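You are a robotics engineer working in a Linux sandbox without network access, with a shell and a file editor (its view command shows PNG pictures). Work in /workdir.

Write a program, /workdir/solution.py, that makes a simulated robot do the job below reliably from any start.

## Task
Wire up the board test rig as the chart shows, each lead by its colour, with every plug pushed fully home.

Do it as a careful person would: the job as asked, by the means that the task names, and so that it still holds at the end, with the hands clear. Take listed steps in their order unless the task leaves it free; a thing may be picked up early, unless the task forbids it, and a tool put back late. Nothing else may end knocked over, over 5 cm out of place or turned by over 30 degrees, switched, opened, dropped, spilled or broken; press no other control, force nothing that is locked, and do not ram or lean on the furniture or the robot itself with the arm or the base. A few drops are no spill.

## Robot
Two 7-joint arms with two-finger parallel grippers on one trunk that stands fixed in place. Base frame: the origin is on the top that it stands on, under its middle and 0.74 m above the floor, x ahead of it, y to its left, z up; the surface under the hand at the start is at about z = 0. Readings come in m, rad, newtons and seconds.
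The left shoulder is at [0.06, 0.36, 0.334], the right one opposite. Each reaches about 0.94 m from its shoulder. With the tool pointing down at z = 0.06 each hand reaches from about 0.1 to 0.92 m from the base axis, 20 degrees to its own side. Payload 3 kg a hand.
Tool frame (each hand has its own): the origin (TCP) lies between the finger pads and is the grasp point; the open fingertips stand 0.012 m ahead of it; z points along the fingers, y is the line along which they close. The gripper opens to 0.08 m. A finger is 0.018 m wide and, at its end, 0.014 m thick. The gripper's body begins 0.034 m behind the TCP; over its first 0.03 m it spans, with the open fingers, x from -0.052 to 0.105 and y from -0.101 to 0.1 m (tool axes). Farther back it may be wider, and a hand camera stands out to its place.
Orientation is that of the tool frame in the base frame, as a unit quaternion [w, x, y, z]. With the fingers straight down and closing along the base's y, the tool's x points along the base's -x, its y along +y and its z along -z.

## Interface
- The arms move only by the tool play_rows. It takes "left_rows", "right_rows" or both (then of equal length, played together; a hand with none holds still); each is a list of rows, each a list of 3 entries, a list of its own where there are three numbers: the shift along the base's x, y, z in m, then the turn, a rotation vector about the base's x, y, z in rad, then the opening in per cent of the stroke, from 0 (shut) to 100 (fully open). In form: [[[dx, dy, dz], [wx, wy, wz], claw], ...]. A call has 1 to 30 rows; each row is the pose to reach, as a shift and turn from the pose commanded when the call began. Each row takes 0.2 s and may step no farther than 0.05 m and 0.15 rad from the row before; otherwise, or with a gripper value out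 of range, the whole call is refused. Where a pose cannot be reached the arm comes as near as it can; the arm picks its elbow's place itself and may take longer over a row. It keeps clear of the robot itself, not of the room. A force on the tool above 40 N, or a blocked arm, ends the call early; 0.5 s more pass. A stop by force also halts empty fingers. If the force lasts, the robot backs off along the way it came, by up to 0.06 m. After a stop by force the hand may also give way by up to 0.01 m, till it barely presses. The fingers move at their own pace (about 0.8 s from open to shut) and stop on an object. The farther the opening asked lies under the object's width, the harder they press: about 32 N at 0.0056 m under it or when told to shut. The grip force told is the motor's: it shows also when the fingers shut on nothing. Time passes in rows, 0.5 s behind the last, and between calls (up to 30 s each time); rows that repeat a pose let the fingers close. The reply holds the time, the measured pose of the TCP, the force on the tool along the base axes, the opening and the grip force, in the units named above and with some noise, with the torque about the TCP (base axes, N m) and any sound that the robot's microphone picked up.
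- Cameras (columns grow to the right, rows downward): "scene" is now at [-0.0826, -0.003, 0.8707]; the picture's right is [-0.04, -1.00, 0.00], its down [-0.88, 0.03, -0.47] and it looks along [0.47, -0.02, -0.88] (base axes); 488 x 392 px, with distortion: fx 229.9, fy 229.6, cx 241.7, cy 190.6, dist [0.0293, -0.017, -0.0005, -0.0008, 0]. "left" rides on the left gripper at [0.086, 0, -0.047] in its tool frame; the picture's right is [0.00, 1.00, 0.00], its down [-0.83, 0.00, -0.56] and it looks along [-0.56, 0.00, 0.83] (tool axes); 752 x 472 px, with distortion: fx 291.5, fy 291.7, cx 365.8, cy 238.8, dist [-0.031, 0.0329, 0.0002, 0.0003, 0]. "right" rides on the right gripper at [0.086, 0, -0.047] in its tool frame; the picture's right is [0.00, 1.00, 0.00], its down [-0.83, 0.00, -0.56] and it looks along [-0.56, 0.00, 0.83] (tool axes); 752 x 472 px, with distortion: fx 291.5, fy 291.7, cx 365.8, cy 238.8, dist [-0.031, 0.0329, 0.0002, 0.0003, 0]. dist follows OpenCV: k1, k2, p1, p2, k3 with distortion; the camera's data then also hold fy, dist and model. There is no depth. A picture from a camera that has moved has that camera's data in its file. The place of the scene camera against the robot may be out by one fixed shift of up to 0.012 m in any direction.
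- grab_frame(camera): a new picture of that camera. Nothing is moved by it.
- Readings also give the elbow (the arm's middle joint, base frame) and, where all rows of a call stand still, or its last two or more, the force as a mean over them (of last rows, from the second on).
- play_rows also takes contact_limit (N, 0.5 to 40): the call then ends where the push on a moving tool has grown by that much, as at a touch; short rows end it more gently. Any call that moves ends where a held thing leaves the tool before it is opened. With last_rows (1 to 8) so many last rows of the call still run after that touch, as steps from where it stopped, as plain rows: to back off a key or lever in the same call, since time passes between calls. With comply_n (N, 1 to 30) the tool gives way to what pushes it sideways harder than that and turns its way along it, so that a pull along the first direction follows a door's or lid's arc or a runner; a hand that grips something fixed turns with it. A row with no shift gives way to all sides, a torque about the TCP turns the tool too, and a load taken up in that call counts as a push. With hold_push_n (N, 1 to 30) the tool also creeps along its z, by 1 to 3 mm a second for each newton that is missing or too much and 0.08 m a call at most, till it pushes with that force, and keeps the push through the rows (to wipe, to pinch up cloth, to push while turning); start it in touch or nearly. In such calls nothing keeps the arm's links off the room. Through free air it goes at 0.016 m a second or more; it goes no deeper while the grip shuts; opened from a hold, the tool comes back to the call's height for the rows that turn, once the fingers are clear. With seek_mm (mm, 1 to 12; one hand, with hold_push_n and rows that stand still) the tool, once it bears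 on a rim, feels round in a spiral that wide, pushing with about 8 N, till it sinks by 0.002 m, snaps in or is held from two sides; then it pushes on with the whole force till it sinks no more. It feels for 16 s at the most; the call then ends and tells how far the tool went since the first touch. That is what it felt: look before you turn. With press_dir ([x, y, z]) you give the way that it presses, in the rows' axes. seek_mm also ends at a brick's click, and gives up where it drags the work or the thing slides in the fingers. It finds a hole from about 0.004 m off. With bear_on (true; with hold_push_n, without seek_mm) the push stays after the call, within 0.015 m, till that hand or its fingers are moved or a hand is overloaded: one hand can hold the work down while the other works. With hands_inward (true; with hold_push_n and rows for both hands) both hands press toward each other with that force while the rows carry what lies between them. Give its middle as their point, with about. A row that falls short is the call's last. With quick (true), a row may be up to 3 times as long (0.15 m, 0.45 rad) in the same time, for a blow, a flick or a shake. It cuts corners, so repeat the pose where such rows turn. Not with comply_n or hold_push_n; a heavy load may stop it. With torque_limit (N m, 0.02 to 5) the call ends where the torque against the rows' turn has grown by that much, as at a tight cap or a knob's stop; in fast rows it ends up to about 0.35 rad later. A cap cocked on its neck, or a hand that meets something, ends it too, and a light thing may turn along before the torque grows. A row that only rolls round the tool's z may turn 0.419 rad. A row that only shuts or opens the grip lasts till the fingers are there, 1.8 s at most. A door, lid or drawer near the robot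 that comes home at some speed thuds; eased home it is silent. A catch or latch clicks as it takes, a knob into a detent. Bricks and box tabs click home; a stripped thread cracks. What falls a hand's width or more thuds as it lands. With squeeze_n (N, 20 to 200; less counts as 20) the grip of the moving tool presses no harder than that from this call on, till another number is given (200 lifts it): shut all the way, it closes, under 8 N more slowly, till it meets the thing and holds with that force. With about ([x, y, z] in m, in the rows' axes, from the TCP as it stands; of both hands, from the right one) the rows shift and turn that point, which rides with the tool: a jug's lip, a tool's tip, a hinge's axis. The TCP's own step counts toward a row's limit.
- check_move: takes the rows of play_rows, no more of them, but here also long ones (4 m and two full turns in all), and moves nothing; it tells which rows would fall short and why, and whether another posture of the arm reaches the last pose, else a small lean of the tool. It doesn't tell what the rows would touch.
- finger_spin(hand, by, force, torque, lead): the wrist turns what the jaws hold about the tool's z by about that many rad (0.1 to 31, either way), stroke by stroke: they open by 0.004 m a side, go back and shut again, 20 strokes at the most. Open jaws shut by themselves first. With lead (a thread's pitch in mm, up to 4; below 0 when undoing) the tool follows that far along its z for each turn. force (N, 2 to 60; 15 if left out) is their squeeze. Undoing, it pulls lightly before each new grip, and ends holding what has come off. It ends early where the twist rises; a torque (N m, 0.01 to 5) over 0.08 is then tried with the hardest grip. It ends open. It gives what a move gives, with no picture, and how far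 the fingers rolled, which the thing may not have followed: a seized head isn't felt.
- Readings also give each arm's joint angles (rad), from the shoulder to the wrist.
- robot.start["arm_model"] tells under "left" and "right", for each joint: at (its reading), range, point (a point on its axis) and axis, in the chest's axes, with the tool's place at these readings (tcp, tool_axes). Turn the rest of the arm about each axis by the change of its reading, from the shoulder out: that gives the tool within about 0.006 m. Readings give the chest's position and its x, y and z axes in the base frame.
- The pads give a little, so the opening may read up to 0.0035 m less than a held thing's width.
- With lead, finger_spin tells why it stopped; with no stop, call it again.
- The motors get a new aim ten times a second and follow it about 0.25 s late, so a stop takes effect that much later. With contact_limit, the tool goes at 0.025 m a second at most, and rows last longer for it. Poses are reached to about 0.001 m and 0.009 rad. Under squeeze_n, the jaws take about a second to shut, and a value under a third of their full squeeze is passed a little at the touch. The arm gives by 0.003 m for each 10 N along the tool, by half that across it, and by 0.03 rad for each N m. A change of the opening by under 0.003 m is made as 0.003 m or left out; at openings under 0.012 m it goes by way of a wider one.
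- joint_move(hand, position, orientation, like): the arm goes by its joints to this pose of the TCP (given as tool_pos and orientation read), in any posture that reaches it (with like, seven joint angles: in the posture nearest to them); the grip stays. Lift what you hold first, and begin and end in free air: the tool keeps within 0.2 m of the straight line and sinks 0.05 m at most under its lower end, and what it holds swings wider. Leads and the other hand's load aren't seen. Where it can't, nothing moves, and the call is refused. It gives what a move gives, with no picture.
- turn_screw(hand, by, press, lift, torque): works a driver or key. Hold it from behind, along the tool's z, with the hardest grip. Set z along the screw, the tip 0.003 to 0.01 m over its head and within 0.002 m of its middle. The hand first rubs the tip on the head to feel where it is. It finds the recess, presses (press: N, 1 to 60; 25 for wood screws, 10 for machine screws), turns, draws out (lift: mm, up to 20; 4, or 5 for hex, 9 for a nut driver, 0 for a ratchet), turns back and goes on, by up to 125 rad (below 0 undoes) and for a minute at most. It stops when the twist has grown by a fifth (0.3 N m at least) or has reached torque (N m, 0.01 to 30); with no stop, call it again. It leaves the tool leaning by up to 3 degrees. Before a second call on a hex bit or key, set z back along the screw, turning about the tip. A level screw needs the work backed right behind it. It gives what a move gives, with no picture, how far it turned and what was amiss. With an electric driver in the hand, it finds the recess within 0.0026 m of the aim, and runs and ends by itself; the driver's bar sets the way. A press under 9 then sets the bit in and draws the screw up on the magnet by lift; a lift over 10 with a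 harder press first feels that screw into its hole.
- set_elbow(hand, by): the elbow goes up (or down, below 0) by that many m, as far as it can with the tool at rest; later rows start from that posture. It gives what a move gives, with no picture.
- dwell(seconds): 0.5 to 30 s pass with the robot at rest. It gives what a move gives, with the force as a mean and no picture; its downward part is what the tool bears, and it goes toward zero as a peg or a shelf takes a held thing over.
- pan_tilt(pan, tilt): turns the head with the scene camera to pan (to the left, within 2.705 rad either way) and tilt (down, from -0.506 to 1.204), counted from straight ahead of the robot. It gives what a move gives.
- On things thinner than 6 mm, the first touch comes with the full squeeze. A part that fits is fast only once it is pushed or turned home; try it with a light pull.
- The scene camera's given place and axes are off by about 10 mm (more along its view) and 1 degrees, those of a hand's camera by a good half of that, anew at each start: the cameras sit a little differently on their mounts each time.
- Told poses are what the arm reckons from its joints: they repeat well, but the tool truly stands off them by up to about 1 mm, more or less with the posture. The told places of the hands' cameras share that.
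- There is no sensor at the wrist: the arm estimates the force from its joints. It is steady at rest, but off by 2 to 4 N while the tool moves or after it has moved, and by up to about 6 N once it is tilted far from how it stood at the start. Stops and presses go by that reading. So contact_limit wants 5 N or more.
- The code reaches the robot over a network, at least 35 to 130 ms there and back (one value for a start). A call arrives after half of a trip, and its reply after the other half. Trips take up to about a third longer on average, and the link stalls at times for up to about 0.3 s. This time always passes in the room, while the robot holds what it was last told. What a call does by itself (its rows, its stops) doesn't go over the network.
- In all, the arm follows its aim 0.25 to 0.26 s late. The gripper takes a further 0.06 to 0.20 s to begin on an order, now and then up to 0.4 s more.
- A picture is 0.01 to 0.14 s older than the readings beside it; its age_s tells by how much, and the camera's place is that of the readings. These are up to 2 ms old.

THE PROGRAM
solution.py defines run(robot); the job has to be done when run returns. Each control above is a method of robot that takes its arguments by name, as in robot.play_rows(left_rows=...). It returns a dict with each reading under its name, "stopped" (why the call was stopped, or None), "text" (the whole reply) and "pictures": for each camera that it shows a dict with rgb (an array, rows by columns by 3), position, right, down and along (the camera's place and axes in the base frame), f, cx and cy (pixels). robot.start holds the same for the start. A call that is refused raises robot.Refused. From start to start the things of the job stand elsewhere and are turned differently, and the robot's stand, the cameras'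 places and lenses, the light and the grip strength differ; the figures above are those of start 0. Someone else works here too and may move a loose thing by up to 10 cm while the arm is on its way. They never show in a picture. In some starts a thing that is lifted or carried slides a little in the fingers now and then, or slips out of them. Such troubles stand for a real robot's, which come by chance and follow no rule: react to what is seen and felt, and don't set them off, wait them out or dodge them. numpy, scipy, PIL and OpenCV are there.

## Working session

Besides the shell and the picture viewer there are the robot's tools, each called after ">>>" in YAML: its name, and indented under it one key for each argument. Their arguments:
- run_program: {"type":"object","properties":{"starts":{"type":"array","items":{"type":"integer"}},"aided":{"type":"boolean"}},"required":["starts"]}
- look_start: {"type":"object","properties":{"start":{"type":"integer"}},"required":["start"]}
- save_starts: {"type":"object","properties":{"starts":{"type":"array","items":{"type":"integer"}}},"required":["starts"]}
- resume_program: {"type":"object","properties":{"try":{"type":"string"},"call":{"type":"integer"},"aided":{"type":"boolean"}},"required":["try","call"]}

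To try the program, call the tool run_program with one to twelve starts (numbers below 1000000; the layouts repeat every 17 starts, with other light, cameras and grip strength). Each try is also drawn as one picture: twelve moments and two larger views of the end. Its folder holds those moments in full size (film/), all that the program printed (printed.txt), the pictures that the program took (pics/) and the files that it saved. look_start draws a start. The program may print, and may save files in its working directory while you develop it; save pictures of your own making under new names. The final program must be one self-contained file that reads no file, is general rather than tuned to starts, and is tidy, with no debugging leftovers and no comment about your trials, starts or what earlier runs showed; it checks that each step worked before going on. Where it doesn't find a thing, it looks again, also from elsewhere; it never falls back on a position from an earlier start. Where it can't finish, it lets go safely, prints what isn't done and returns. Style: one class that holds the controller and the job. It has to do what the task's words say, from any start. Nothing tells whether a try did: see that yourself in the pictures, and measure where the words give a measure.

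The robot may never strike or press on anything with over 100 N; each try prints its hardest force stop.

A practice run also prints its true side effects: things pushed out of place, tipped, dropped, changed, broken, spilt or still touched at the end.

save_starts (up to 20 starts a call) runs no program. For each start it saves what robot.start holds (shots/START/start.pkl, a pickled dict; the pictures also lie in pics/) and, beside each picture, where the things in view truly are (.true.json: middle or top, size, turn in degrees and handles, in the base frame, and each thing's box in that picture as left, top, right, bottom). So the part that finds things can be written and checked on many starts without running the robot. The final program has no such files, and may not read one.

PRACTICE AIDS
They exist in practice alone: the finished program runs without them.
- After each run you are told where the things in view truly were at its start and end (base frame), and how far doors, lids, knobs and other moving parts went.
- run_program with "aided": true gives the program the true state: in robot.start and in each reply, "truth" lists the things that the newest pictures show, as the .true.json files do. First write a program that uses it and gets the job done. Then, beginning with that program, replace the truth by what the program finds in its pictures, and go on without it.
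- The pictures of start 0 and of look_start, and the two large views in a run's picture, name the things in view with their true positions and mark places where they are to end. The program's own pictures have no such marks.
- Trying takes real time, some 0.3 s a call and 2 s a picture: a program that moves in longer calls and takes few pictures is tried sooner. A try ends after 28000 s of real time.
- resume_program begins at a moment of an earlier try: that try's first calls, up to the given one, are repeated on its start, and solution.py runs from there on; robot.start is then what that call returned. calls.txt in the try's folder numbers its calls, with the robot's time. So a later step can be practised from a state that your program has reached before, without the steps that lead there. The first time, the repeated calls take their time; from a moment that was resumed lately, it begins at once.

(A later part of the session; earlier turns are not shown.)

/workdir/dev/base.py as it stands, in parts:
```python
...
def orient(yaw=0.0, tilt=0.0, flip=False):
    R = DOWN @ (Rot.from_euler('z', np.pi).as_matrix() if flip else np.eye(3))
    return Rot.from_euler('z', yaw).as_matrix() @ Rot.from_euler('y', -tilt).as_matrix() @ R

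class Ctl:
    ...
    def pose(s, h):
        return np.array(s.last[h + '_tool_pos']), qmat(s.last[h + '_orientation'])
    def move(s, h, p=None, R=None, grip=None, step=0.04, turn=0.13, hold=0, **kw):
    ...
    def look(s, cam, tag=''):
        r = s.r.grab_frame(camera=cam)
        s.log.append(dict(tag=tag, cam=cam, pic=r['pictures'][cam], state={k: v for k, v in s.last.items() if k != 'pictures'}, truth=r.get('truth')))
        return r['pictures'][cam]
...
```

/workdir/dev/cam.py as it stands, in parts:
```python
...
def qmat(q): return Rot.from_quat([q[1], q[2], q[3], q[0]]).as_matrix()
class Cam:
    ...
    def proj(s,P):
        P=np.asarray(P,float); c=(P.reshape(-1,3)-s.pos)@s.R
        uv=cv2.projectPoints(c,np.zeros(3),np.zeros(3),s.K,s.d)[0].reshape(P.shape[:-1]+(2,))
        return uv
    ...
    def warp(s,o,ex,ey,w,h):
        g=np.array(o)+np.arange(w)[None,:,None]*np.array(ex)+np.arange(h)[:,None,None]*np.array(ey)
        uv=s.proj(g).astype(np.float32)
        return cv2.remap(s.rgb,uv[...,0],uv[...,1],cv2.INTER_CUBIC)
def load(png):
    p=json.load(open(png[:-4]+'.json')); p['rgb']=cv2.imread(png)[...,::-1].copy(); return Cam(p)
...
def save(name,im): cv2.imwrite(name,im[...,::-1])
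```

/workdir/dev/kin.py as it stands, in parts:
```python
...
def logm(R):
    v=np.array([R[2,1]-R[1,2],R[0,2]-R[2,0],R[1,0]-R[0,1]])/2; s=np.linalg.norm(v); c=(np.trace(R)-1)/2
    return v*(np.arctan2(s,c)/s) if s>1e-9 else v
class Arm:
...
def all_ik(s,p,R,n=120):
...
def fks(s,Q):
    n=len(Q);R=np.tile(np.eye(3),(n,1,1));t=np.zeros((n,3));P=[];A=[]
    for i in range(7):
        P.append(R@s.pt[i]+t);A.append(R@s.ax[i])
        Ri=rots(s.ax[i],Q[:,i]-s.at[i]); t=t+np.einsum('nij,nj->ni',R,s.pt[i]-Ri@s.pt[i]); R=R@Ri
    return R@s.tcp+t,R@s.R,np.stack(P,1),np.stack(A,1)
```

View /tmp/a.png

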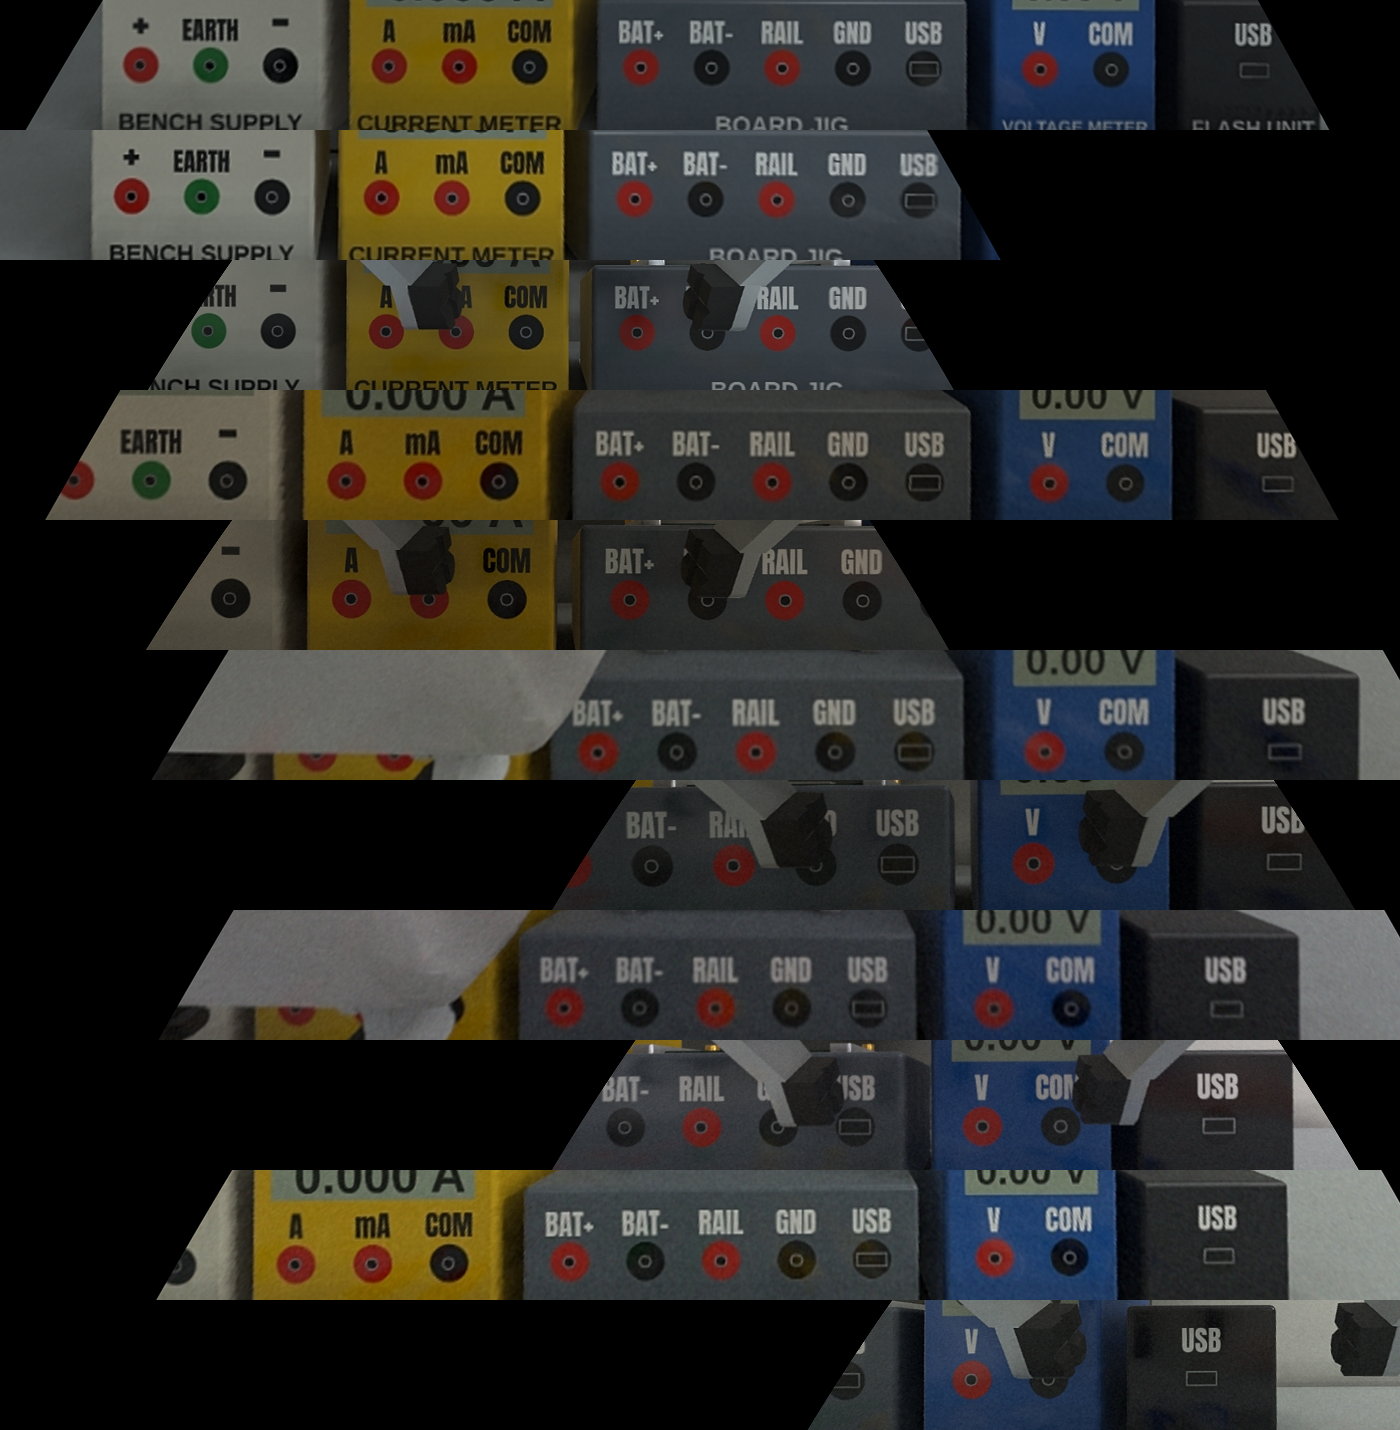

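```bash
cd /workdir && cat > dev/sock.py <<'EOF'
import numpy as np, cv2
from scipy.optimize import least_squares
from scipy.spatial.transform import Rotation as Rot
from cam import *
U=np.array([0.3285,0.2925,0.2565,0.200,0.164,0.128,0.072,0.036,0,-0.036,-0.072,-0.131,-0.167,-0.238])
USB=(10,13)
def basis(usb,res,blur,RD=0.009,RR=0.003,HW=0.0073,HH=0.0036):
    n=int(round(0.0115/res)); ss=4
    g=(np.arange((2*n+1)*ss)-((2*n+1)*ss-1)/2)*res/ss; x,y=np.meshgrid(g,g); r=np.hypot(x,y)
    d=np.maximum(np.abs(x)-HW,np.abs(y)-HH) if usb else r-RR
    lay=[np.ones_like(r),x,y,r<RD,np.abs(d)<0.0003,d<0]
    lay=[cv2.resize(cv2.GaussianBlur(l.astype(np.float32),(0,0),blur/res*ss,borderType=cv2.BORDER_REPLICATE),(2*n+1,2*n+1),interpolation=cv2.INTER_AREA) for l in lay]
    m=cv2.resize(r.astype(np.float32),(2*n+1,2*n+1),interpolation=cv2.INTER_AREA)<0.0115
    q=np.linalg.qr(np.stack([(l*m).ravel() for l in lay],1))[0]
    return q.T.reshape(-1,2*n+1,2*n+1).astype(np.float32),m.astype(np.float32)
def fitmap(im,B,m):
    im=im.astype(np.float32)-80; tot=0;ex=0
    for ch in range(3):
        c=np.ascontiguousarray(im[...,ch]); k=[cv2.matchTemplate(c,b,cv2.TM_CCORR)**2 for b in B]
        tot=tot+cv2.matchTemplate(c*c,m,cv2.TM_CCORR)-sum(k[:3]); ex=ex+sum(k[3:])
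    return ex/(tot+3*m.sum()*2.0)
def peak(f):
    j,i=np.unravel_index(f.argmax(),f.shape)
    if not(0<j<f.shape[0]-1 and 0<i<f.shape[1]-1): return None
    s=lambda a,b,c:0.5*(a-c)/(a-2*b+c-1e-12)
    return i+s(*f[j,i-1:i+2]),j+s(*f[j-1:j+2,i]),f[j,i]
def find_socket(c,P,yaw,usb,reach=0.005,**kw):
    res=0.0004; dist=np.linalg.norm(P-c.pos)
    uv=c.proj(P)
    if (P-c.pos)@c.R[:,2]<0.05 or not(25<uv[0]<727 and 25<uv[1]<447): return None
    B,m=basis(usb,res,0.75*dist/291,**kw); n=(m.shape[0]-1)//2; k=int(reach/res)
    ex=np.array([np.sin(yaw),-np.cos(yaw),0])*res; ey=np.array([0,0,-res])
    im=c.warp(P-(n+k)*(ex+ey),ex,ey,2*(n+k)+1,2*(n+k)+1)
    p=peak(fitmap(im,B,m))
    if p is None: return None
    return c.proj(P+(p[0]-k)*ex+(p[1]-k)*ey),p[2]
def coarse(c,x0,y0,z0=0.043):
    res=0.001; B,m=basis(False,res,0.001); n=(m.shape[0]-1)//2
    o=np.array([x0,y0+0.42,z0+0.045]); im=c.warp(o,[0,-res,0],[0,0,-res],760,90)
    f=fitmap(im,B,m); pk=(f==cv2.dilate(f,np.ones((15,15))))&(f>0.6); j,i=np.nonzero(pk)
    P=o+np.c_[0*i,-(i+n)*res,-(j+n)*res]; r=P-c.pos; best=(0,)
    for yaw in np.arange(-0.08,0.081,0.01):
        nx=np.array([np.cos(yaw),np.sin(yaw),0]);ny=np.array([-np.sin(yaw),np.cos(yaw),0])
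        for dx in np.arange(-0.06,0.061,0.002):
            O=np.array([x0+dx,y0,0]); X=c.pos+r*((O-c.pos)@nx/(r@nx))[:,None]; u=(X-O)@ny
            du=np.arange(-0.07,0.07,0.001); e=np.abs(u[None,:,None]-du[:,None,None]-U[None,None,:]).min(2)
            w=np.exp(-(e/0.003)**2)*(np.abs(X[:,2]-z0)<0.02); sc=w.sum(1); k=sc.argmax()
            if sc[k]>best[0]: best=(sc[k],np.r_[(O+du[k]*ny)[:2],np.average(X[:,2],weights=w[k]),yaw])
    return best
def sockets(rig,U=U):
    return rig[:3]+np.outer(U,[-np.sin(rig[3]),np.cos(rig[3]),0])
def fixcam(pic,mount):
    c=Cam(pic); c.pos=c.pos+c.R@mount[:3]; c.R=c.R@Rot.from_rotvec(mount[3:6]).as_matrix()
    if len(mount)>6: c.K[0,0]*=1+mount[6];c.K[1,1]*=1+mount[6];c.K[0,2]+=mount[7]*291;c.K[1,2]+=mount[8]*291;c.d=c.d+[mount[9],0,0,0,0]
    return c
EOF
cat > /tmp/t.py <<'EOF'
import sys; sys.path.insert(0,'/workdir/dev')
from sock import *
np.set_printoptions(precision=2,suppress=True,linewidth=170)
OBS={}
for s in (0,2,12,14):
    L=pickle.load(open(f'runs/004_start{s}/log.pkl','rb')); x0,y0=L[0]['rough']
    for h in ('left','right'):
        V=[l for l in L if l['cam']==h and l['tag']=='rig']
        sc,rig=coarse(Cam(V[0]['pic']),x0,y0); mount=np.zeros(6); 
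        for it,reach in enumerate((0.012,0.004)):
            obs=[]
            for v,l in enumerate(V):
                c=fixcam(l['pic'],mount)
                for k,P in enumerate(sockets(rig)):
                    r=find_socket(c,P,rig[3],k in USB,reach)
                    if r and r[1]>(0.8 if k!=13 else 0.4): obs.append((v,k,*r[0],r[1]))
            obs=np.array(obs)
            def res(x):
                S=sockets(x[:4]); out=[]
                for v,l in enumerate(V):
                    o=obs[obs[:,0]==v]
                    if len(o): out.append((fixcam(l['pic'],x[4:]).proj(S[o[:,1].astype(int)])-o[:,2:4]).ravel())
                return np.r_[np.concatenate(out),x[4:7]/0.02]
            x=least_squares(res,np.r_[rig,mount],loss='soft_l1',x_scale=0.01).x; rig,mount=x[:4],x[4:]
        print(s,h,round(sc,1),len(obs),'rig',rig*1000,'mount',mount*1000,'rms',np.sqrt(np.mean(res(x)**2)).round(2))
        OBS[s,h]=(obs,x,[{k:v for k,v in l['pic'].items() if k!='rgb'} for l in V])
pickle.dump(OBS,open('/tmp/obs.pkl','wb'))
print([ (k,np.median(obs[obs[:,1]==k,4]).round(2)) for k in range(14) if (obs[:,1]==k).any()])
EOF
time python3 /tmp/t.py
```

```text
0 left 11.3 81 rig [469.44 -18.24  40.8   -1.72] mount [ 2.82 -4.53 -2.82  1.21  3.6  -4.76] rms 0.48
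0 right 10.2 57 rig [470.32 -18.97  39.95   1.36] mount [  2.63   5.39   7.82 -11.39   2.27 -13.48] rms 0.42
2 left 10.3 73 rig [470.46 -67.55  40.78  -0.73] mount [ 2.6  -2.39 -0.06 -6.27 -1.29 -2.97] rms 0.47
2 right 5.9 55 rig [470.41 -68.69  41.09  -3.21] mount [-2.63  4.17  6.36  6.24  9.39  3.67] rms 0.72
12 left 12.2 82 rig [469.51  80.95  41.17  -1.92] mount [ 3.5   1.97  2.22  5.02 13.33  6.39] rms 0.42
12 right 8.7 51 rig [468.94  80.73  39.32   4.19] mount [ -4.34  -1.23   7.95 -12.33   0.31   6.12] rms 0.53
14 left 11.0 84 rig [ 419.28 -116.89   40.12   -3.56] mount [ 2.96 -5.12 -1.08 -9.9   1.55  4.61] rms 0.55
14 right 5.9 56 rig [ 420.21 -117.76   40.32   -3.9 ] mount [-2.34  0.13 -1.4  -4.26 12.86 -0.33] rms 0.48
[(6, np.float64(0.91)), (7, np.float64(0.87)), (8, np.float64(0.91)), (9, np.float64(0.91)), (10, np.float64(0.81)), (11, np.float64(0.94)), (12, np.float64(0.91)), (13, np.float64(0.68))]
real	0m17.668s
user	0m33.536s
sys	0m0.248s
```

```bash
cd /workdir && cat > /tmp/t.py <<'EOF'
import os; os.environ['OMP_NUM_THREADS']='1'; os.environ['OPENBLAS_NUM_THREADS']='1'
import sys; sys.path.insert(0,'/workdir/dev')
from sock import *
np.set_printoptions(precision=2,suppress=True,linewidth=170)
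OBS=pickle.load(open('/tmp/obs.pkl','rb'))
for intr in (0,1):
  for key,(obs,x,V) in OBS.items():
    n=len(V)
    def res(x,full=False):
        rig=x[:4];mount=x[4:14];dU=x[14:28];dv=x[28:].reshape(n,6)
        S=sockets(rig,U+dU); out=[]
        for v,l in enumerate(V):
            o=obs[obs[:,0]==v]
            if len(o):
                c=fixcam(l,mount); c.pos=c.pos+dv[v,:3]; c.R=Rot.from_rotvec(dv[v,3:]).as_matrix()@c.R
                out.append((c.proj(S[o[:,1].astype(int)])-o[:,2:4]).ravel()/0.12)
        out=np.concatenate(out)
        if full: return out*0.12
        return np.r_[out,mount[:3]/0.006,mount[6:]/(0.01 if intr else 1e-6),dU/0.003,dU[8]/1e-5,(dv/[.0005,.0005,.0005,.001,.001,.001]).ravel()]
    r=least_squares(res,np.r_[x,np.zeros(4+14+6*n)],loss='soft_l1',x_scale=0.001,max_nfev=25).x
    dv=r[28:].reshape(n,6)
    print(key,'rms %.3f'%np.median(np.abs(res(r,True))*1.48),r[:4]*1000,r[10:14]*1000,'dv',dv.std(0)*1000)
    if not intr: print('     U',(U+r[14:28])*1000)
EOF
time python3 /tmp/t.py
```

```text
(0, 'left') rms 0.040 [469.64 -17.64  40.97  -0.75] [ 0.  0.  0. -0.] dv [0.17 0.2  0.21 0.39 0.18 0.41]
     U [ 329.07  293.01  257.02  201.04  165.03  129.     72.01   36.03   -0.    -35.95  -71.8  -130.89 -166.8  -239.09]
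(0, 'right') rms 0.032 [470.35 -17.66  39.8   -0.39] [ 0.  0. -0.  0.] dv [0.07 0.07 0.15 0.15 0.09 0.18]
     U [ 328.5   292.5   257.07  201.12  165.07  128.89   72.07   35.99   -0.    -36.06  -72.06 -131.04 -167.02 -239.02]
(2, 'left') rms 0.035 [470.7  -67.72  40.79  -0.15] [ 0. -0. -0. -0.] dv [0.14 0.16 0.15 0.21 0.14 0.26]
     U [ 328.84  292.8   256.77  200.83  164.84  128.84   71.92   35.97   -0.    -35.92  -72.   -130.78 -166.69 -238.81]
(2, 'right') rms 0.054 [470.23 -68.13  39.96  -1.95] [ 0.  0. -0. -0.] dv [0.15 0.27 0.26 0.71 0.13 0.59]
     U [ 328.5   292.5   256.5   201.43  165.43  129.51   72.38   36.16   -0.    -36.16  -72.32 -131.34 -167.35 -239.36]
(12, 'left') rms 0.037 [469.6   81.34  41.3   -0.34] [ 0. -0.  0. -0.] dv [0.04 0.1  0.17 0.21 0.12 0.26]
     U [ 328.74  292.77  256.79  200.9   164.92  128.9    71.98   35.99   -0.    -35.97  -71.93 -130.95 -166.94 -239.06]
(12, 'right') rms 0.039 [468.76  81.29  39.48   3.56] [ 0. -0.  0.  0.] dv [0.24 0.14 0.18 0.48 0.11 0.71]
     U [ 327.95  291.87  256.01  200.53  164.61  128.61   71.78   35.83    0.    -35.98  -72.   -130.8  -166.76 -238.67]
(14, 'left') rms 0.041 [ 419.19 -117.16   40.67   -3.41] [-0.  0. -0.  0.] dv [0.18 0.2  0.2  0.22 0.1  0.63]
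     U [ 328.41  292.39  256.4   200.5   164.53  128.56   71.76   35.89   -0.    -35.83  -71.67 -130.21 -165.88 -237.54]
(14, 'right') rms 0.044 [ 420.27 -117.56   39.94   -0.44] [-0. -0. -0. -0.] dv [0.13 0.14 0.07 0.24 0.05 0.32]
     U [ 328.5   292.5   256.5   200.    164.    128.     72.09   36.03    0.    -36.04  -72.07 -131.09 -167.06 -239.17]
(0, 'left') rms 0.040 [469.74 -17.67  41.23  -0.9 ] [ 0.59 -0.49  2.82 -0.05] dv [0.2  0.19 0.18 0.4  0.17 0.4 ]
(0, 'right') rms 0.033 [470.28 -17.74  39.84  -0.28] [0.88 0.07 0.24 0.38] dv [0.07 0.06 0.15 0.17 0.1  0.1 ]
(2, 'left') rms 0.033 [470.54 -67.7   40.55  -0.07] [ 0.85  0.02 -2.68 -0.16] dv [0.13 0.16 0.14 0.21 0.13 0.27]
(2, 'right') rms 0.054 [470.16 -67.69  39.9   -2.15] [ 1.1   2.15 -1.19 -0.52] dv [0.17 0.29 0.28 0.61 0.13 0.51]
(12, 'left') rms 0.035 [469.65  81.14  41.39  -0.33] [ 0.23 -1.29  1.19 -0.18] dv [0.06 0.1  0.16 0.19 0.11 0.17]
(12, 'right') rms 0.038 [469.1   81.96  39.53   0.69] [ 1.05 -1.52 -0.23 -0.04] dv [0.07 0.12 0.18 0.29 0.12 0.69]
(14, 'left') rms 0.041 [ 419.33 -117.25   40.61   -3.29] [-2.75  0.69 -0.67 -0.1 ] dv [0.09 0.16 0.2  0.18 0.11 0.58]
(14, 'right') rms 0.041 [ 420.16 -117.31   39.68   -0.04] [-1.42  0.27 -4.09 -0.4 ] dv [0.09 0.14 0.07 0.28 0.05 0.25]
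real	0m13.208s
user	0m12.855s
sys	0m0.055s
```

```bash
cd /workdir && sed -i 's/^U=.*/U=np.array([329,293,257,201,165,129,72,36,0,-36,-72,-131,-167,-239])\/1000/' dev/sock.py && cat > /tmp/t.py <<'EOF'
import sys; sys.path.insert(0,'/workdir/dev')
from sock import *
OBS=pickle.load(open('/tmp/obs.pkl','rb'))
L=pickle.load(open('runs/004_start0/log.pkl','rb'))
def grid(im,step,every=5):
    im=im.copy()
    for a in (0,1):
        v=im if a==0 else im.transpose(1,0,2)
        for n,k in enumerate(range(0,v.shape[0],step)): v[k]=v[k]*0.6+np.array([255,0,255] if n%every==0 else [0,200,255])*0.4
    return im
x=OBS[0,'left'][1]; c=fixcam(L[3]['pic'],x[4:]); c2=fixcam(L[19]['pic'],OBS[0,'right'][1][4:])
a=c.warp([0.4696,-0.0176+0.4,0.1309],[0,-0.0005,0],[0,0,-0.0005],1400,280)
b=c2.warp([0.4703,-0.0176+0.4,0.13],[0,-0.0005,0],[0,0,-0.0005],1400,280); a[:,900:]=b[:,900:]
L3=pickle.load(open('runs/003_start0/log.pkl','rb'))
outs=[]
for (i,h,cen,yaw,z) in ((12,'left',(0.409,0.179),31,0.012),(12,'left',(0.409,0.179),31,0.006),(9,'right',(0.363,-0.068),8,0.012),(9,'right',(0.363,-0.068),8,0.006),(6,'right',(0.423,-0.118),15,0.010),(6,'right',(0.423,-0.118),15,0.006),(8,'right',(0.423,-0.118),15,0.010),(8,'right',(0.423,-0.118),15,0.006)):
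    c=fixcam(L3[i]['pic'],OBS[0,h][1][4:]); t=np.radians(yaw); ex=np.array([np.cos(t),np.sin(t),0])*0.000125; ey=np.array([np.sin(t),-np.cos(t),0])*0.000125
    outs.append(grid(c.warp(np.r_[cen,z+(0.0009 if h=='left' else 0)]-400*ex-120*ey,ex,ey,700,240),40,2))
save('/tmp/a.png',np.vstack([grid(a,20)]+[np.hstack(outs[k:k+2]) for k in range(0,8,2)]))
EOF
python3 /tmp/t.py
```

```text
(no output)
```

View /tmp/a.png

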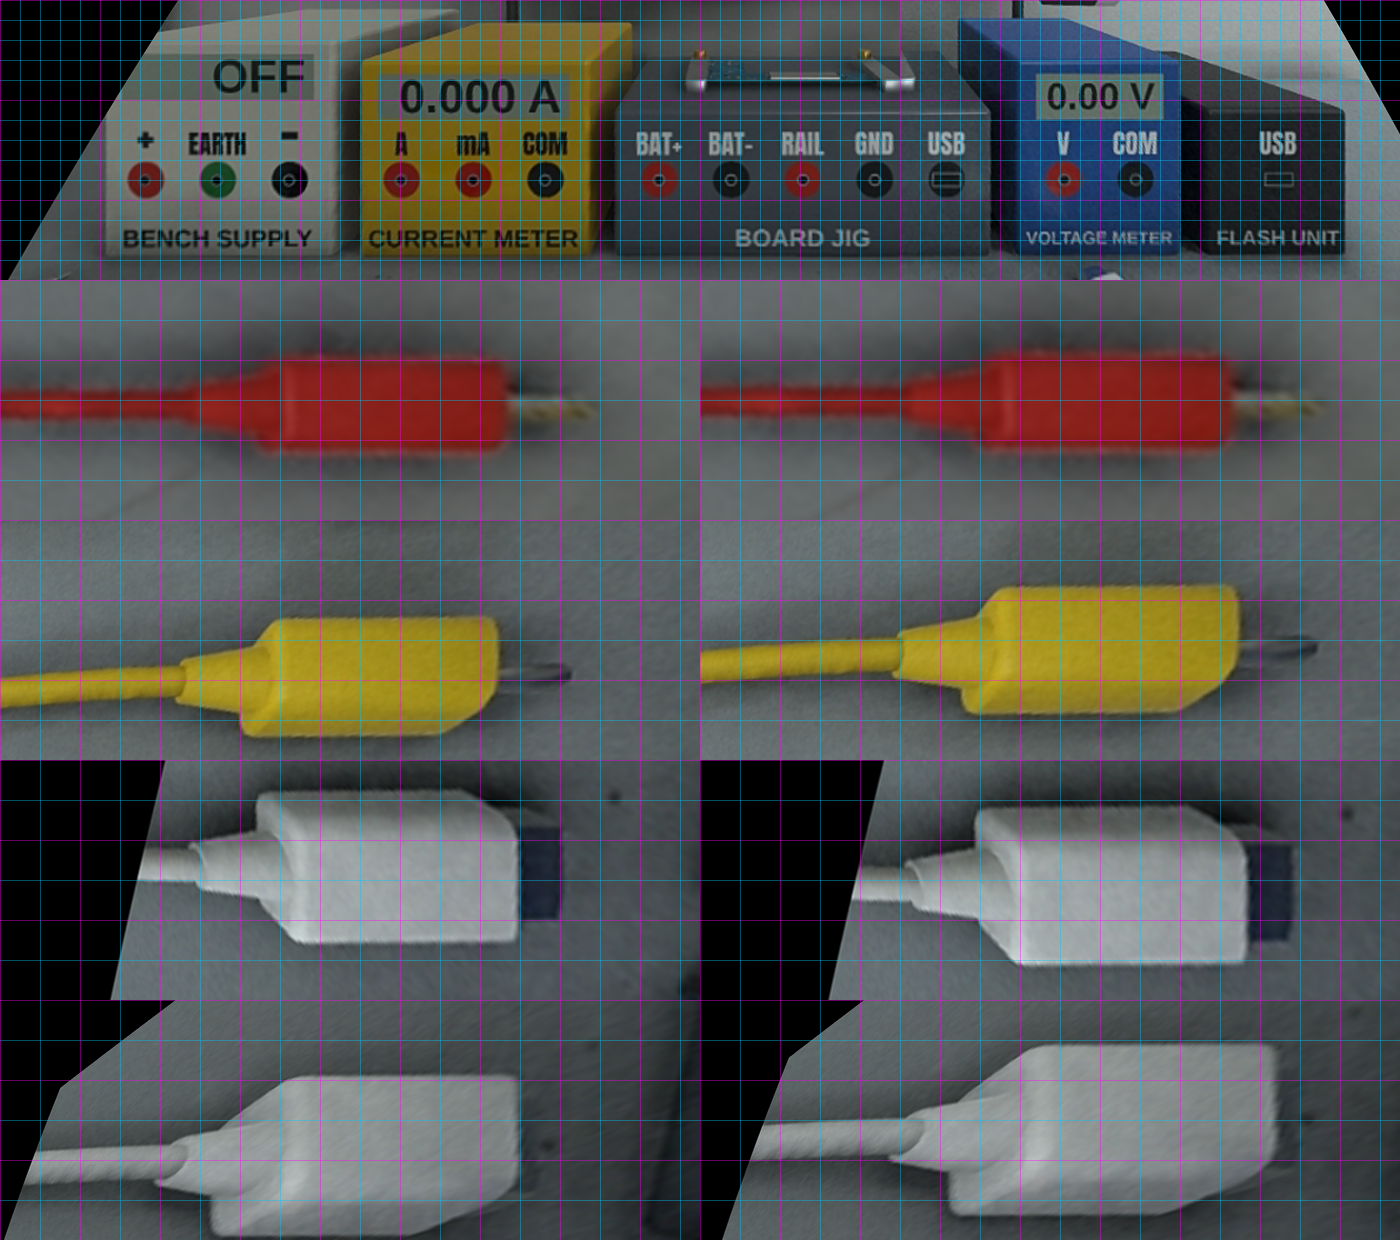

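```bash
cd /workdir && cat > /tmp/t.py <<'EOF'
import sys; sys.path.insert(0,'/workdir/dev')
from sock import *
np.set_printoptions(precision=2,suppress=True,linewidth=170)
OBS=pickle.load(open('/tmp/obs.pkl','rb'))
L3=pickle.load(open('runs/003_start0/log.pkl','rb'))
for i,l in enumerate(L3[:10]):
    x=OBS[0,l['cam']][1]; c=fixcam(l['pic'],x[4:]); e=[]
    for k,P in enumerate(sockets(x[:4])):
        r=find_socket(c,P,x[3],k in USB,0.01)
        if r and r[1]>0.75: e.append(r[0]-c.proj(P))
    print(i,l['pic']['age_s'],len(e),np.mean(e,0) if e else '',np.std(e,0) if e else '', np.array(l['pic']['position'])-(np.array(l['state'][l['cam']+'_tool_pos'])+qmat(l['state'][l['cam']+'_orientation'])@[0.086,0,-0.047]).round(4), (np.array(l['pic']['position'])-(np.array(l['state'][l['cam']+'_tool_pos'])+qmat(l['state'][l['cam']+'_orientation'])@[0.086,0,-0.047]))*1000)
l=L3[10]; c=fixcam(l['pic'],OBS[0,'right'][1][4:]); p=np.array(l['state']['left_tool_pos'])
im=c.warp(p+[-0.13,-0.012,0.12],[0.0002,0,0],[0,0,-0.0002],1050,700)
for k in range(0,1050,25): im[:,k]=(im[:,k]*0.6+np.array([255,0,0] if k%50==0 else [0,100,255])*0.4) if k!=650 else (0,255,0)
for k in range(0,700,25): im[k]=(im[k]*0.6+np.array([255,0,0] if k%50==0 else [0,100,255])*0.4) if k!=600 else (0,255,0)
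save('/tmp/a.png',im)
EOF
python3 /tmp/t.py | cut -c1-120
```

```text
0 0.024 6 [-2.03  0.81] [0.08 0.12] [-0.  0.  0.] [-0.49  0.58  1.28]
1 0.043 10 [-1.98  0.91] [0.26 0.23] [-0.  0.  0.] [-0.77  0.55  1.53]
2 0.029 9 [-1.55  0.61] [0.41 0.15] [-0.  0.  0.] [-0.69  0.62  0.88]
3 0.025 6 [-2.73  1.13] [0.04 0.03] [-0. -0.  0.] [-0.6  -0.39  1.28]
4 0.035 0   [-0.  0.  0.] [-0.7   0.33  0.9 ]
5 0.033 4 [ 0.36 -0.15] [0.15 0.07] [ 0. -0.  0.] [-0.01 -0.74  0.56]
6 0.029 7 [-0.02  0.24] [0.88 0.08] [ 0. -0.  0.] [ 0.03 -0.14  0.03]
7 0.016 6 [0.49 0.73] [0.96 0.06] [ 0. -0.  0.] [ 0.13 -0.07  0.43]
8 0.025 3 [-0.36  0.25] [0.47 0.07] [ 0. -0.  0.] [ 0.39 -0.18  0.06]
9 0.035 0   [ 0. -0.  0.] [ 0.6  -0.22  0.1 ]
```

View /tmp/a.png

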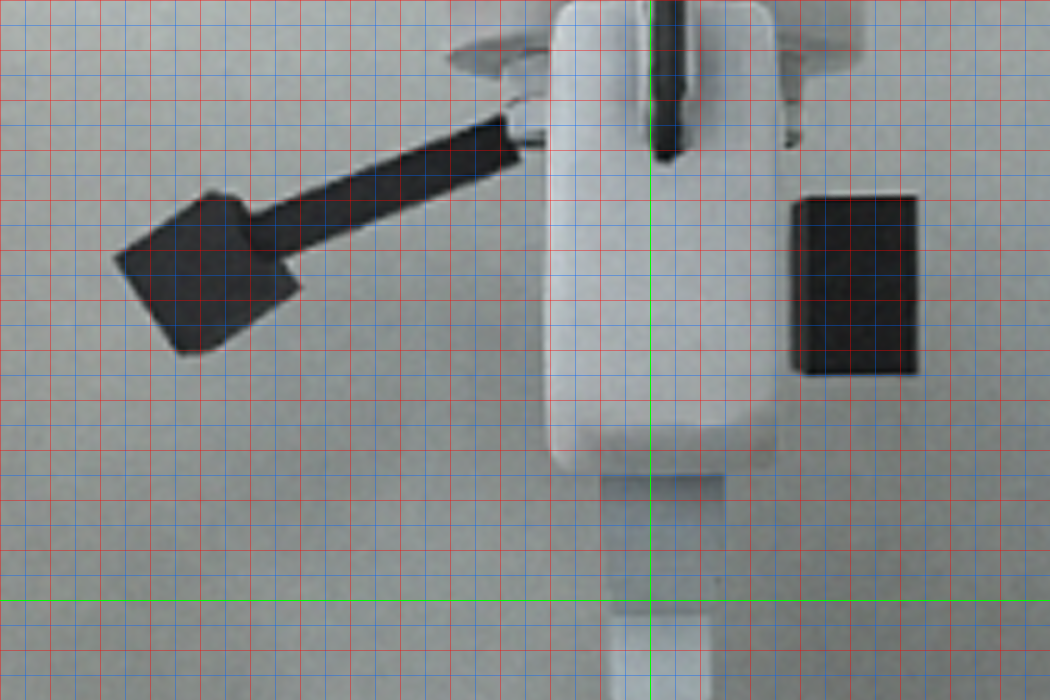

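```bash
cd /workdir && cat > dev/mot.py <<'EOF'
def seg_dist(P,a,b):
    d=b-a; t=np.clip((P-a)@d/(d@d),0,1); return np.linalg.norm(P-a-t[...,None]*d,axis=-1)
def quat(R):
    q=Rot.from_matrix(R).as_quat(); return [float(q[3]),float(q[0]),float(q[1]),float(q[2])]
class Mot(Ctl):
    def __init__(s,robot):
        super().__init__(robot)
        import os; s.f=open('notes.txt','w')
        s.arms={h:Arm(robot.start['arm_model'][h],np.array(robot.start['chest position'])) for h in ('left','right')}
    def say(s,*a):
        print(*a,file=s.f,flush=True)
    def q(s,h): return np.array(s.last[h+'_joint angles'])
    def cost(s,h,Q):
        a=s.arms[h]; t,R,P,A=fks(a,Q); sg=1 if h=='left' else -1
        m=np.minimum(Q-a.rng[:,0],a.rng[:,1]-Q)
        c=20*(np.maximum(0,0.4-m)**2).sum(1)+200*(np.maximum(0,0.15-m)**2).sum(1)
        J=np.concatenate([np.cross(A,t[:,None]-P),0.3*A],2)
        c+=300*np.maximum(0,0.10-np.linalg.svd(J,compute_uv=False)[:,-1])**2
        el=P[:,3]
        c+=100*np.maximum(0,sg*el[:,1]-0.33)**2+100*np.maximum(0,0.45-el[:,2])**2
        c+=2000*np.maximum(0,0.14-seg_dist(el,np.array([0,0,0.]),np.array([-0.2,0,0.62])))**2
        c+=2000*np.maximum(0,0.03-sg*el[:,1])**2
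        c+=2*np.maximum(0,-Q[:,1])+0.5*np.maximum(0,-Q[:,4])
        return c
    def travel(s,h,p,R,tol=0.015):
        a=s.arms[h]; p0,R0=s.pose(h); p=np.array(p,float); w=logm(R@R0.T)
        n=int(max(2,np.linalg.norm(p-p0)/0.04,np.linalg.norm(w)/0.15))+1
        poses=[(p0+(p-p0)*k/n,Rot.from_rotvec(w*k/n).as_matrix()@R0) for k in range(n+1)]
        Qs=[s.q(h)[None]]; acc=np.zeros(1); back=[]
        for k in range(1,n+1):
            Q=all_ik(a,*poses[k],240)
            if not len(Q): raise RuntimeError('no ik')
            d=((Q[:,None]-Qs[-1][None])**2).sum(2); tot=acc[None]+0.5*d+0.3*d*d
            back.append(tot.argmin(1)); acc=tot.min(1)+s.cost(h,Q)*(2 if k==n else 0.3); Qs.append(Q)
        i=acc.argmin(); path=[]
        for k in range(n,0,-1): path.append(Qs[k][i]); i=back[k-1][i]
        path=[Qs[0][0]]+path[::-1]; i=0
        while i<n:
            for j in range(n,i,-1):
                f=np.linspace(0,1,9)[:,None]; t,Rs,_,_=fks(a,path[i]+f*(path[j]-path[i]))
                dev=seg_dist(t,poses[i][0],poses[j][0]+1e-9).max()
                turn=max(np.linalg.norm(logm(Rs[k]@(Rot.from_rotvec(w*(i+f[k,0]*(j-i))/n).as_matrix()@R0).T)) for k in range(9))
                if dev<tol and turn<tol*10: break
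            t0=s.last['clock']
            s.last=s.r.joint_move(hand=h,position=poses[j][0].tolist(),orientation=quat(poses[j][1]),like=path[j].tolist())
            s.say('  jm',h,j,n,'dev %.3f %.2f'%(dev,turn),'dt %.1f'%(s.last['clock']-t0),'like',path[j].round(2),'dq %.2f'%np.abs(s.q(h)-path[j]).max(),'err',((s.pose(h)[0]-poses[j][0])*1000).round(1),s.last['stopped'])
            i=j
    def calibrate(s,h,x0,y0):
        sg=1 if h=='left' else -1; pics=[]
        for dx,dy,z,yaw,tilt in ((-0.09,0.10,0.15,0,0.5),(-0.08,0.02,0.10,0.4,0.45),(-0.08,0.14,0.10,-0.4,0.45),(-0.08,0.06,0.09,0,0.15)):
            s.travel(h,[x0+dx,y0+sg*dy,z],orient(sg*yaw,tilt),0.03); pics.append(s.look(h,'rig'))
        sc,rig=coarse(Cam(pics[0]),x0,y0); mount=np.zeros(6)
        for reach in (0.012,0.004):
            obs=[]
            for v,pic in enumerate(pics):
                c=fixcam(pic,mount)
                for k,P in enumerate(sockets(rig)):
                    r=find_socket(c,P,rig[3],k in USB,reach)
                    if r and r[1]>(0.8 if k!=13 else 0.4): obs.append((v,k,*r[0],r[1]))
            obs=np.array(obs)
            def res(x):
                S=sockets(x[:4]); out=[]
                for v,pic in enumerate(pics):
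                    o=obs[obs[:,0]==v]
                    if len(o): out.append((fixcam(pic,x[4:]).proj(S[o[:,1].astype(int)])-o[:,2:4]).ravel())
                return np.r_[np.concatenate(out),x[4:7]/0.02,(x[2]-0.040)/0.0002]
            x=least_squares(res,np.r_[rig,mount],loss='soft_l1',x_scale=0.01).x; rig,mount=x[:4],x[4:]
        s.say('calib',h,len(obs),(x*1000).round(2),np.sqrt(np.mean(res(x)**2)))
        s.log.append(dict(tag='calib',cam=h,rig=rig,mount=mount))
        return rig,mount
    def st(s,h,tag):
        l=s.last; s.say(tag,'t',l['clock'],np.array(l[h+'_tool_pos'])*1000,l[h+'_orientation'],'F',l[h+'_force'],'T',l[h+'_ft_torque'],'gap',l[h+'_finger_gap'],l[h+'_finger_force'],l['stopped'],{k:v for k,v in l.items() if k not in s.r.start and 'allow' not in k})
def rough(pic):
    c=Cam(pic); res=0.004
    im=c.warp([0.68,0.6,0.1],[0,-res,0],[-res,0,0],300,80).astype(np.float32)+4
    n=im/np.median(im.reshape(-1,3),axis=0); ch=n/n.sum(2,keepdims=True); out=[]
    for m in ((np.minimum(ch[...,0],ch[...,1])-ch[...,2])>0.18,(ch[...,2]-ch[...,0])>0.2):
        m=cv2.morphologyEx(m.astype(np.uint8),cv2.MORPH_OPEN,np.ones((7,7),np.uint8))
        k,lab,st,cen=cv2.connectedComponentsWithStats(m); i=1+np.argmax(st[1:,4])
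        out.append([0.68-cen[i,1]*res,0.6-cen[i,0]*res])
    return np.mean(out,0)+[-0.058,-0.02]
EOF
cat > dev/ex3.py <<'EOF'
def run(robot):
    np.set_printoptions(precision=2,suppress=True,linewidth=200)
    c=Mot(robot); x0,y0=rough(robot.start['pictures']['scene'])
    c.travel('right',[0.40,-0.34,0.38],orient(),0.04)
    c.travel('left',[0.36,0.22,0.26],orient(0,0.2),0.04)
    h='left'; rig,mount=c.calibrate(h,x0,y0); S=sockets(rig)
    def plugs(tag):
        for t in c.log[-1]['truth']:
            if t['name']=='red test plug': c.say('   truth',tag,{k:v for k,v in t.items() if k not in('box','size','name')})
    for cen,yaw,k,tilt in (((0.409,0.179),31,3,0.42),((0.388,0.215),31,0,0.54)):
        if k==0:
            c.travel(h,[0.38,0.2,0.12],orient(0,0.2)); c.look(h,'find'); plugs('find')
            t=[t for t in c.log[-1]['truth'] if t['name']=='red test plug' and t['centre'][2]<0.02][0]; cen=t['centre'][:2]; yaw=t['yaw']+90
        yaw=np.radians(yaw); d=np.array([np.cos(yaw),np.sin(yaw),0]); back=0.021
        zt=0.012*np.cos(tilt)+0.009*np.sin(tilt)+0.0012
        g=np.r_[cen,zt]+d*(0.012-back); R=orient(yaw,tilt)
        c.travel(h,g+[0,0,0.07],R); c.move(h,grip=35,hold=3); c.look(h,'hover')
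        c.move(h,g+[0,0,0.02],R,step=0.02); c.look(h,'low')
        c.move(h,g,R,contact_limit=8); c.st(h,'down')
        c.move(h,grip=0,hold=4); c.st(h,'grip'); c.look(h,'gripped'); plugs('gripped')
        c.move(h,g+[-0.01,0,0.06],R,step=0.02); c.st(h,'lift'); c.look(h,'lifted')
        R=orient(0,tilt); home=S[k]+[-back,0,zt-0.006]
        c.travel(h,home+[-0.03,0,0.03],R); c.look(h,'pre0')
        c.move(h,home+[-0.02,0,0],R,step=0.02,hold=2); c.st(h,'pre'); c.look(h,'pre'); plugs('pre'); c.say('home',home*1000)
        for i in range(13):
            c.last=robot.play_rows(left_rows=[[[0.002,0,0],[0,0,0],0]]*3); c.st(h,'in%d'%i)
            if i in (3,7): c.look(h,'in')
            if c.last['stopped'] or c.last[h+'_force'][0]<-22: break
        c.look(h,'in'); plugs('in')
        c.move(h,grip=30,hold=4); c.st(h,'open'); c.look(h,'open'); plugs('open')
        c.move(h,c.pose(h)[0]+[-0.02,0,0.05],step=0.02); c.look(h,'after'); plugs('after')
    c.save()
EOF
cat > dev/mk.sh <<'EOF'
cd /workdir; cat dev/cam.py dev/base.py dev/kin.py dev/sock.py dev/mot.py $1 | grep -v '^from cam import' > solution.py
EOF
sh dev/mk.sh dev/ex3.py
```

```text
(no output)
```

>>> run_program:
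  starts: [0]
  aided: true

```text
start 0: the program ran to its end; ended at 90 s after 83 calls; force stops 0; side effects: none; picture: runs/005_start0/film.png
truly, at the start (base frame, m): black rig lead middle [0.313, 0.361, 0.003]; black test plug middle [0.429, 0.333, 0.006], turned -114.0 degrees; black test plug middle [0.412, 0.295, 0.006], turned -114.0 degrees; red rig lead middle [0.297, 0.137, 0.003]; red test plug middle [0.388, 0.215, 0.006], turned -59.0 degrees; red test plug middle [0.409, 0.179, 0.006], turned -59.0 degrees; green rig lead middle [0.249, -0.031, 0.003]; green test plug middle [0.336, 0.053, 0.006], turned -58.0 degrees; green test plug middle [0.356, 0.018, 0.006], turned -55.0 degrees; yellow rig lead middle [0.249, -0.067, 0.003]; yellow test plug middle [0.37, -0.033, 0.006], turned -76.0 degrees; yellow test plug middle [0.363, -0.068, 0.006], turned -82.0 degrees; white rig lead middle [0.317, -0.169, 0.002]; white test plug middle [0.423, -0.118, 0.005], turned -75.0 degrees; white test plug middle [0.434, -0.158, 0.005], turned -75.0 degrees; blue rig lead middle [0.246, -0.308, 0.003]
truly, at the end (base frame, m): black rig lead middle [0.313, 0.361, 0.003]; black test plug middle [0.429, 0.333, 0.006], turned -114.0 degrees; black test plug middle [0.412, 0.295, 0.006], turned -114.0 degrees; red rig lead middle [0.345, 0.246, 0.021]; red test plug middle [0.458, 0.311, 0.04], turned -90.0 degrees; red test plug middle [0.458, 0.183, 0.04], turned -90.0 degrees; green rig lead middle [0.249, -0.031, 0.003]; green test plug middle [0.336, 0.053, 0.006], turned -58.0 degrees; green test plug middle [0.356, 0.018, 0.006], turned -55.0 degrees; yellow rig lead middle [0.249, -0.067, 0.003]; yellow test plug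 middle [0.37, -0.033, 0.006], turned -76.0 degrees; yellow test plug middle [0.363, -0.068, 0.006], turned -82.0 degrees; white rig lead middle [0.317, -0.169, 0.002]; white test plug middle [0.423, -0.118, 0.005], turned -75.0 degrees; white test plug middle [0.434, -0.158, 0.005], turned -75.0 degrees; blue rig lead middle [0.246, -0.308, 0.003]
```

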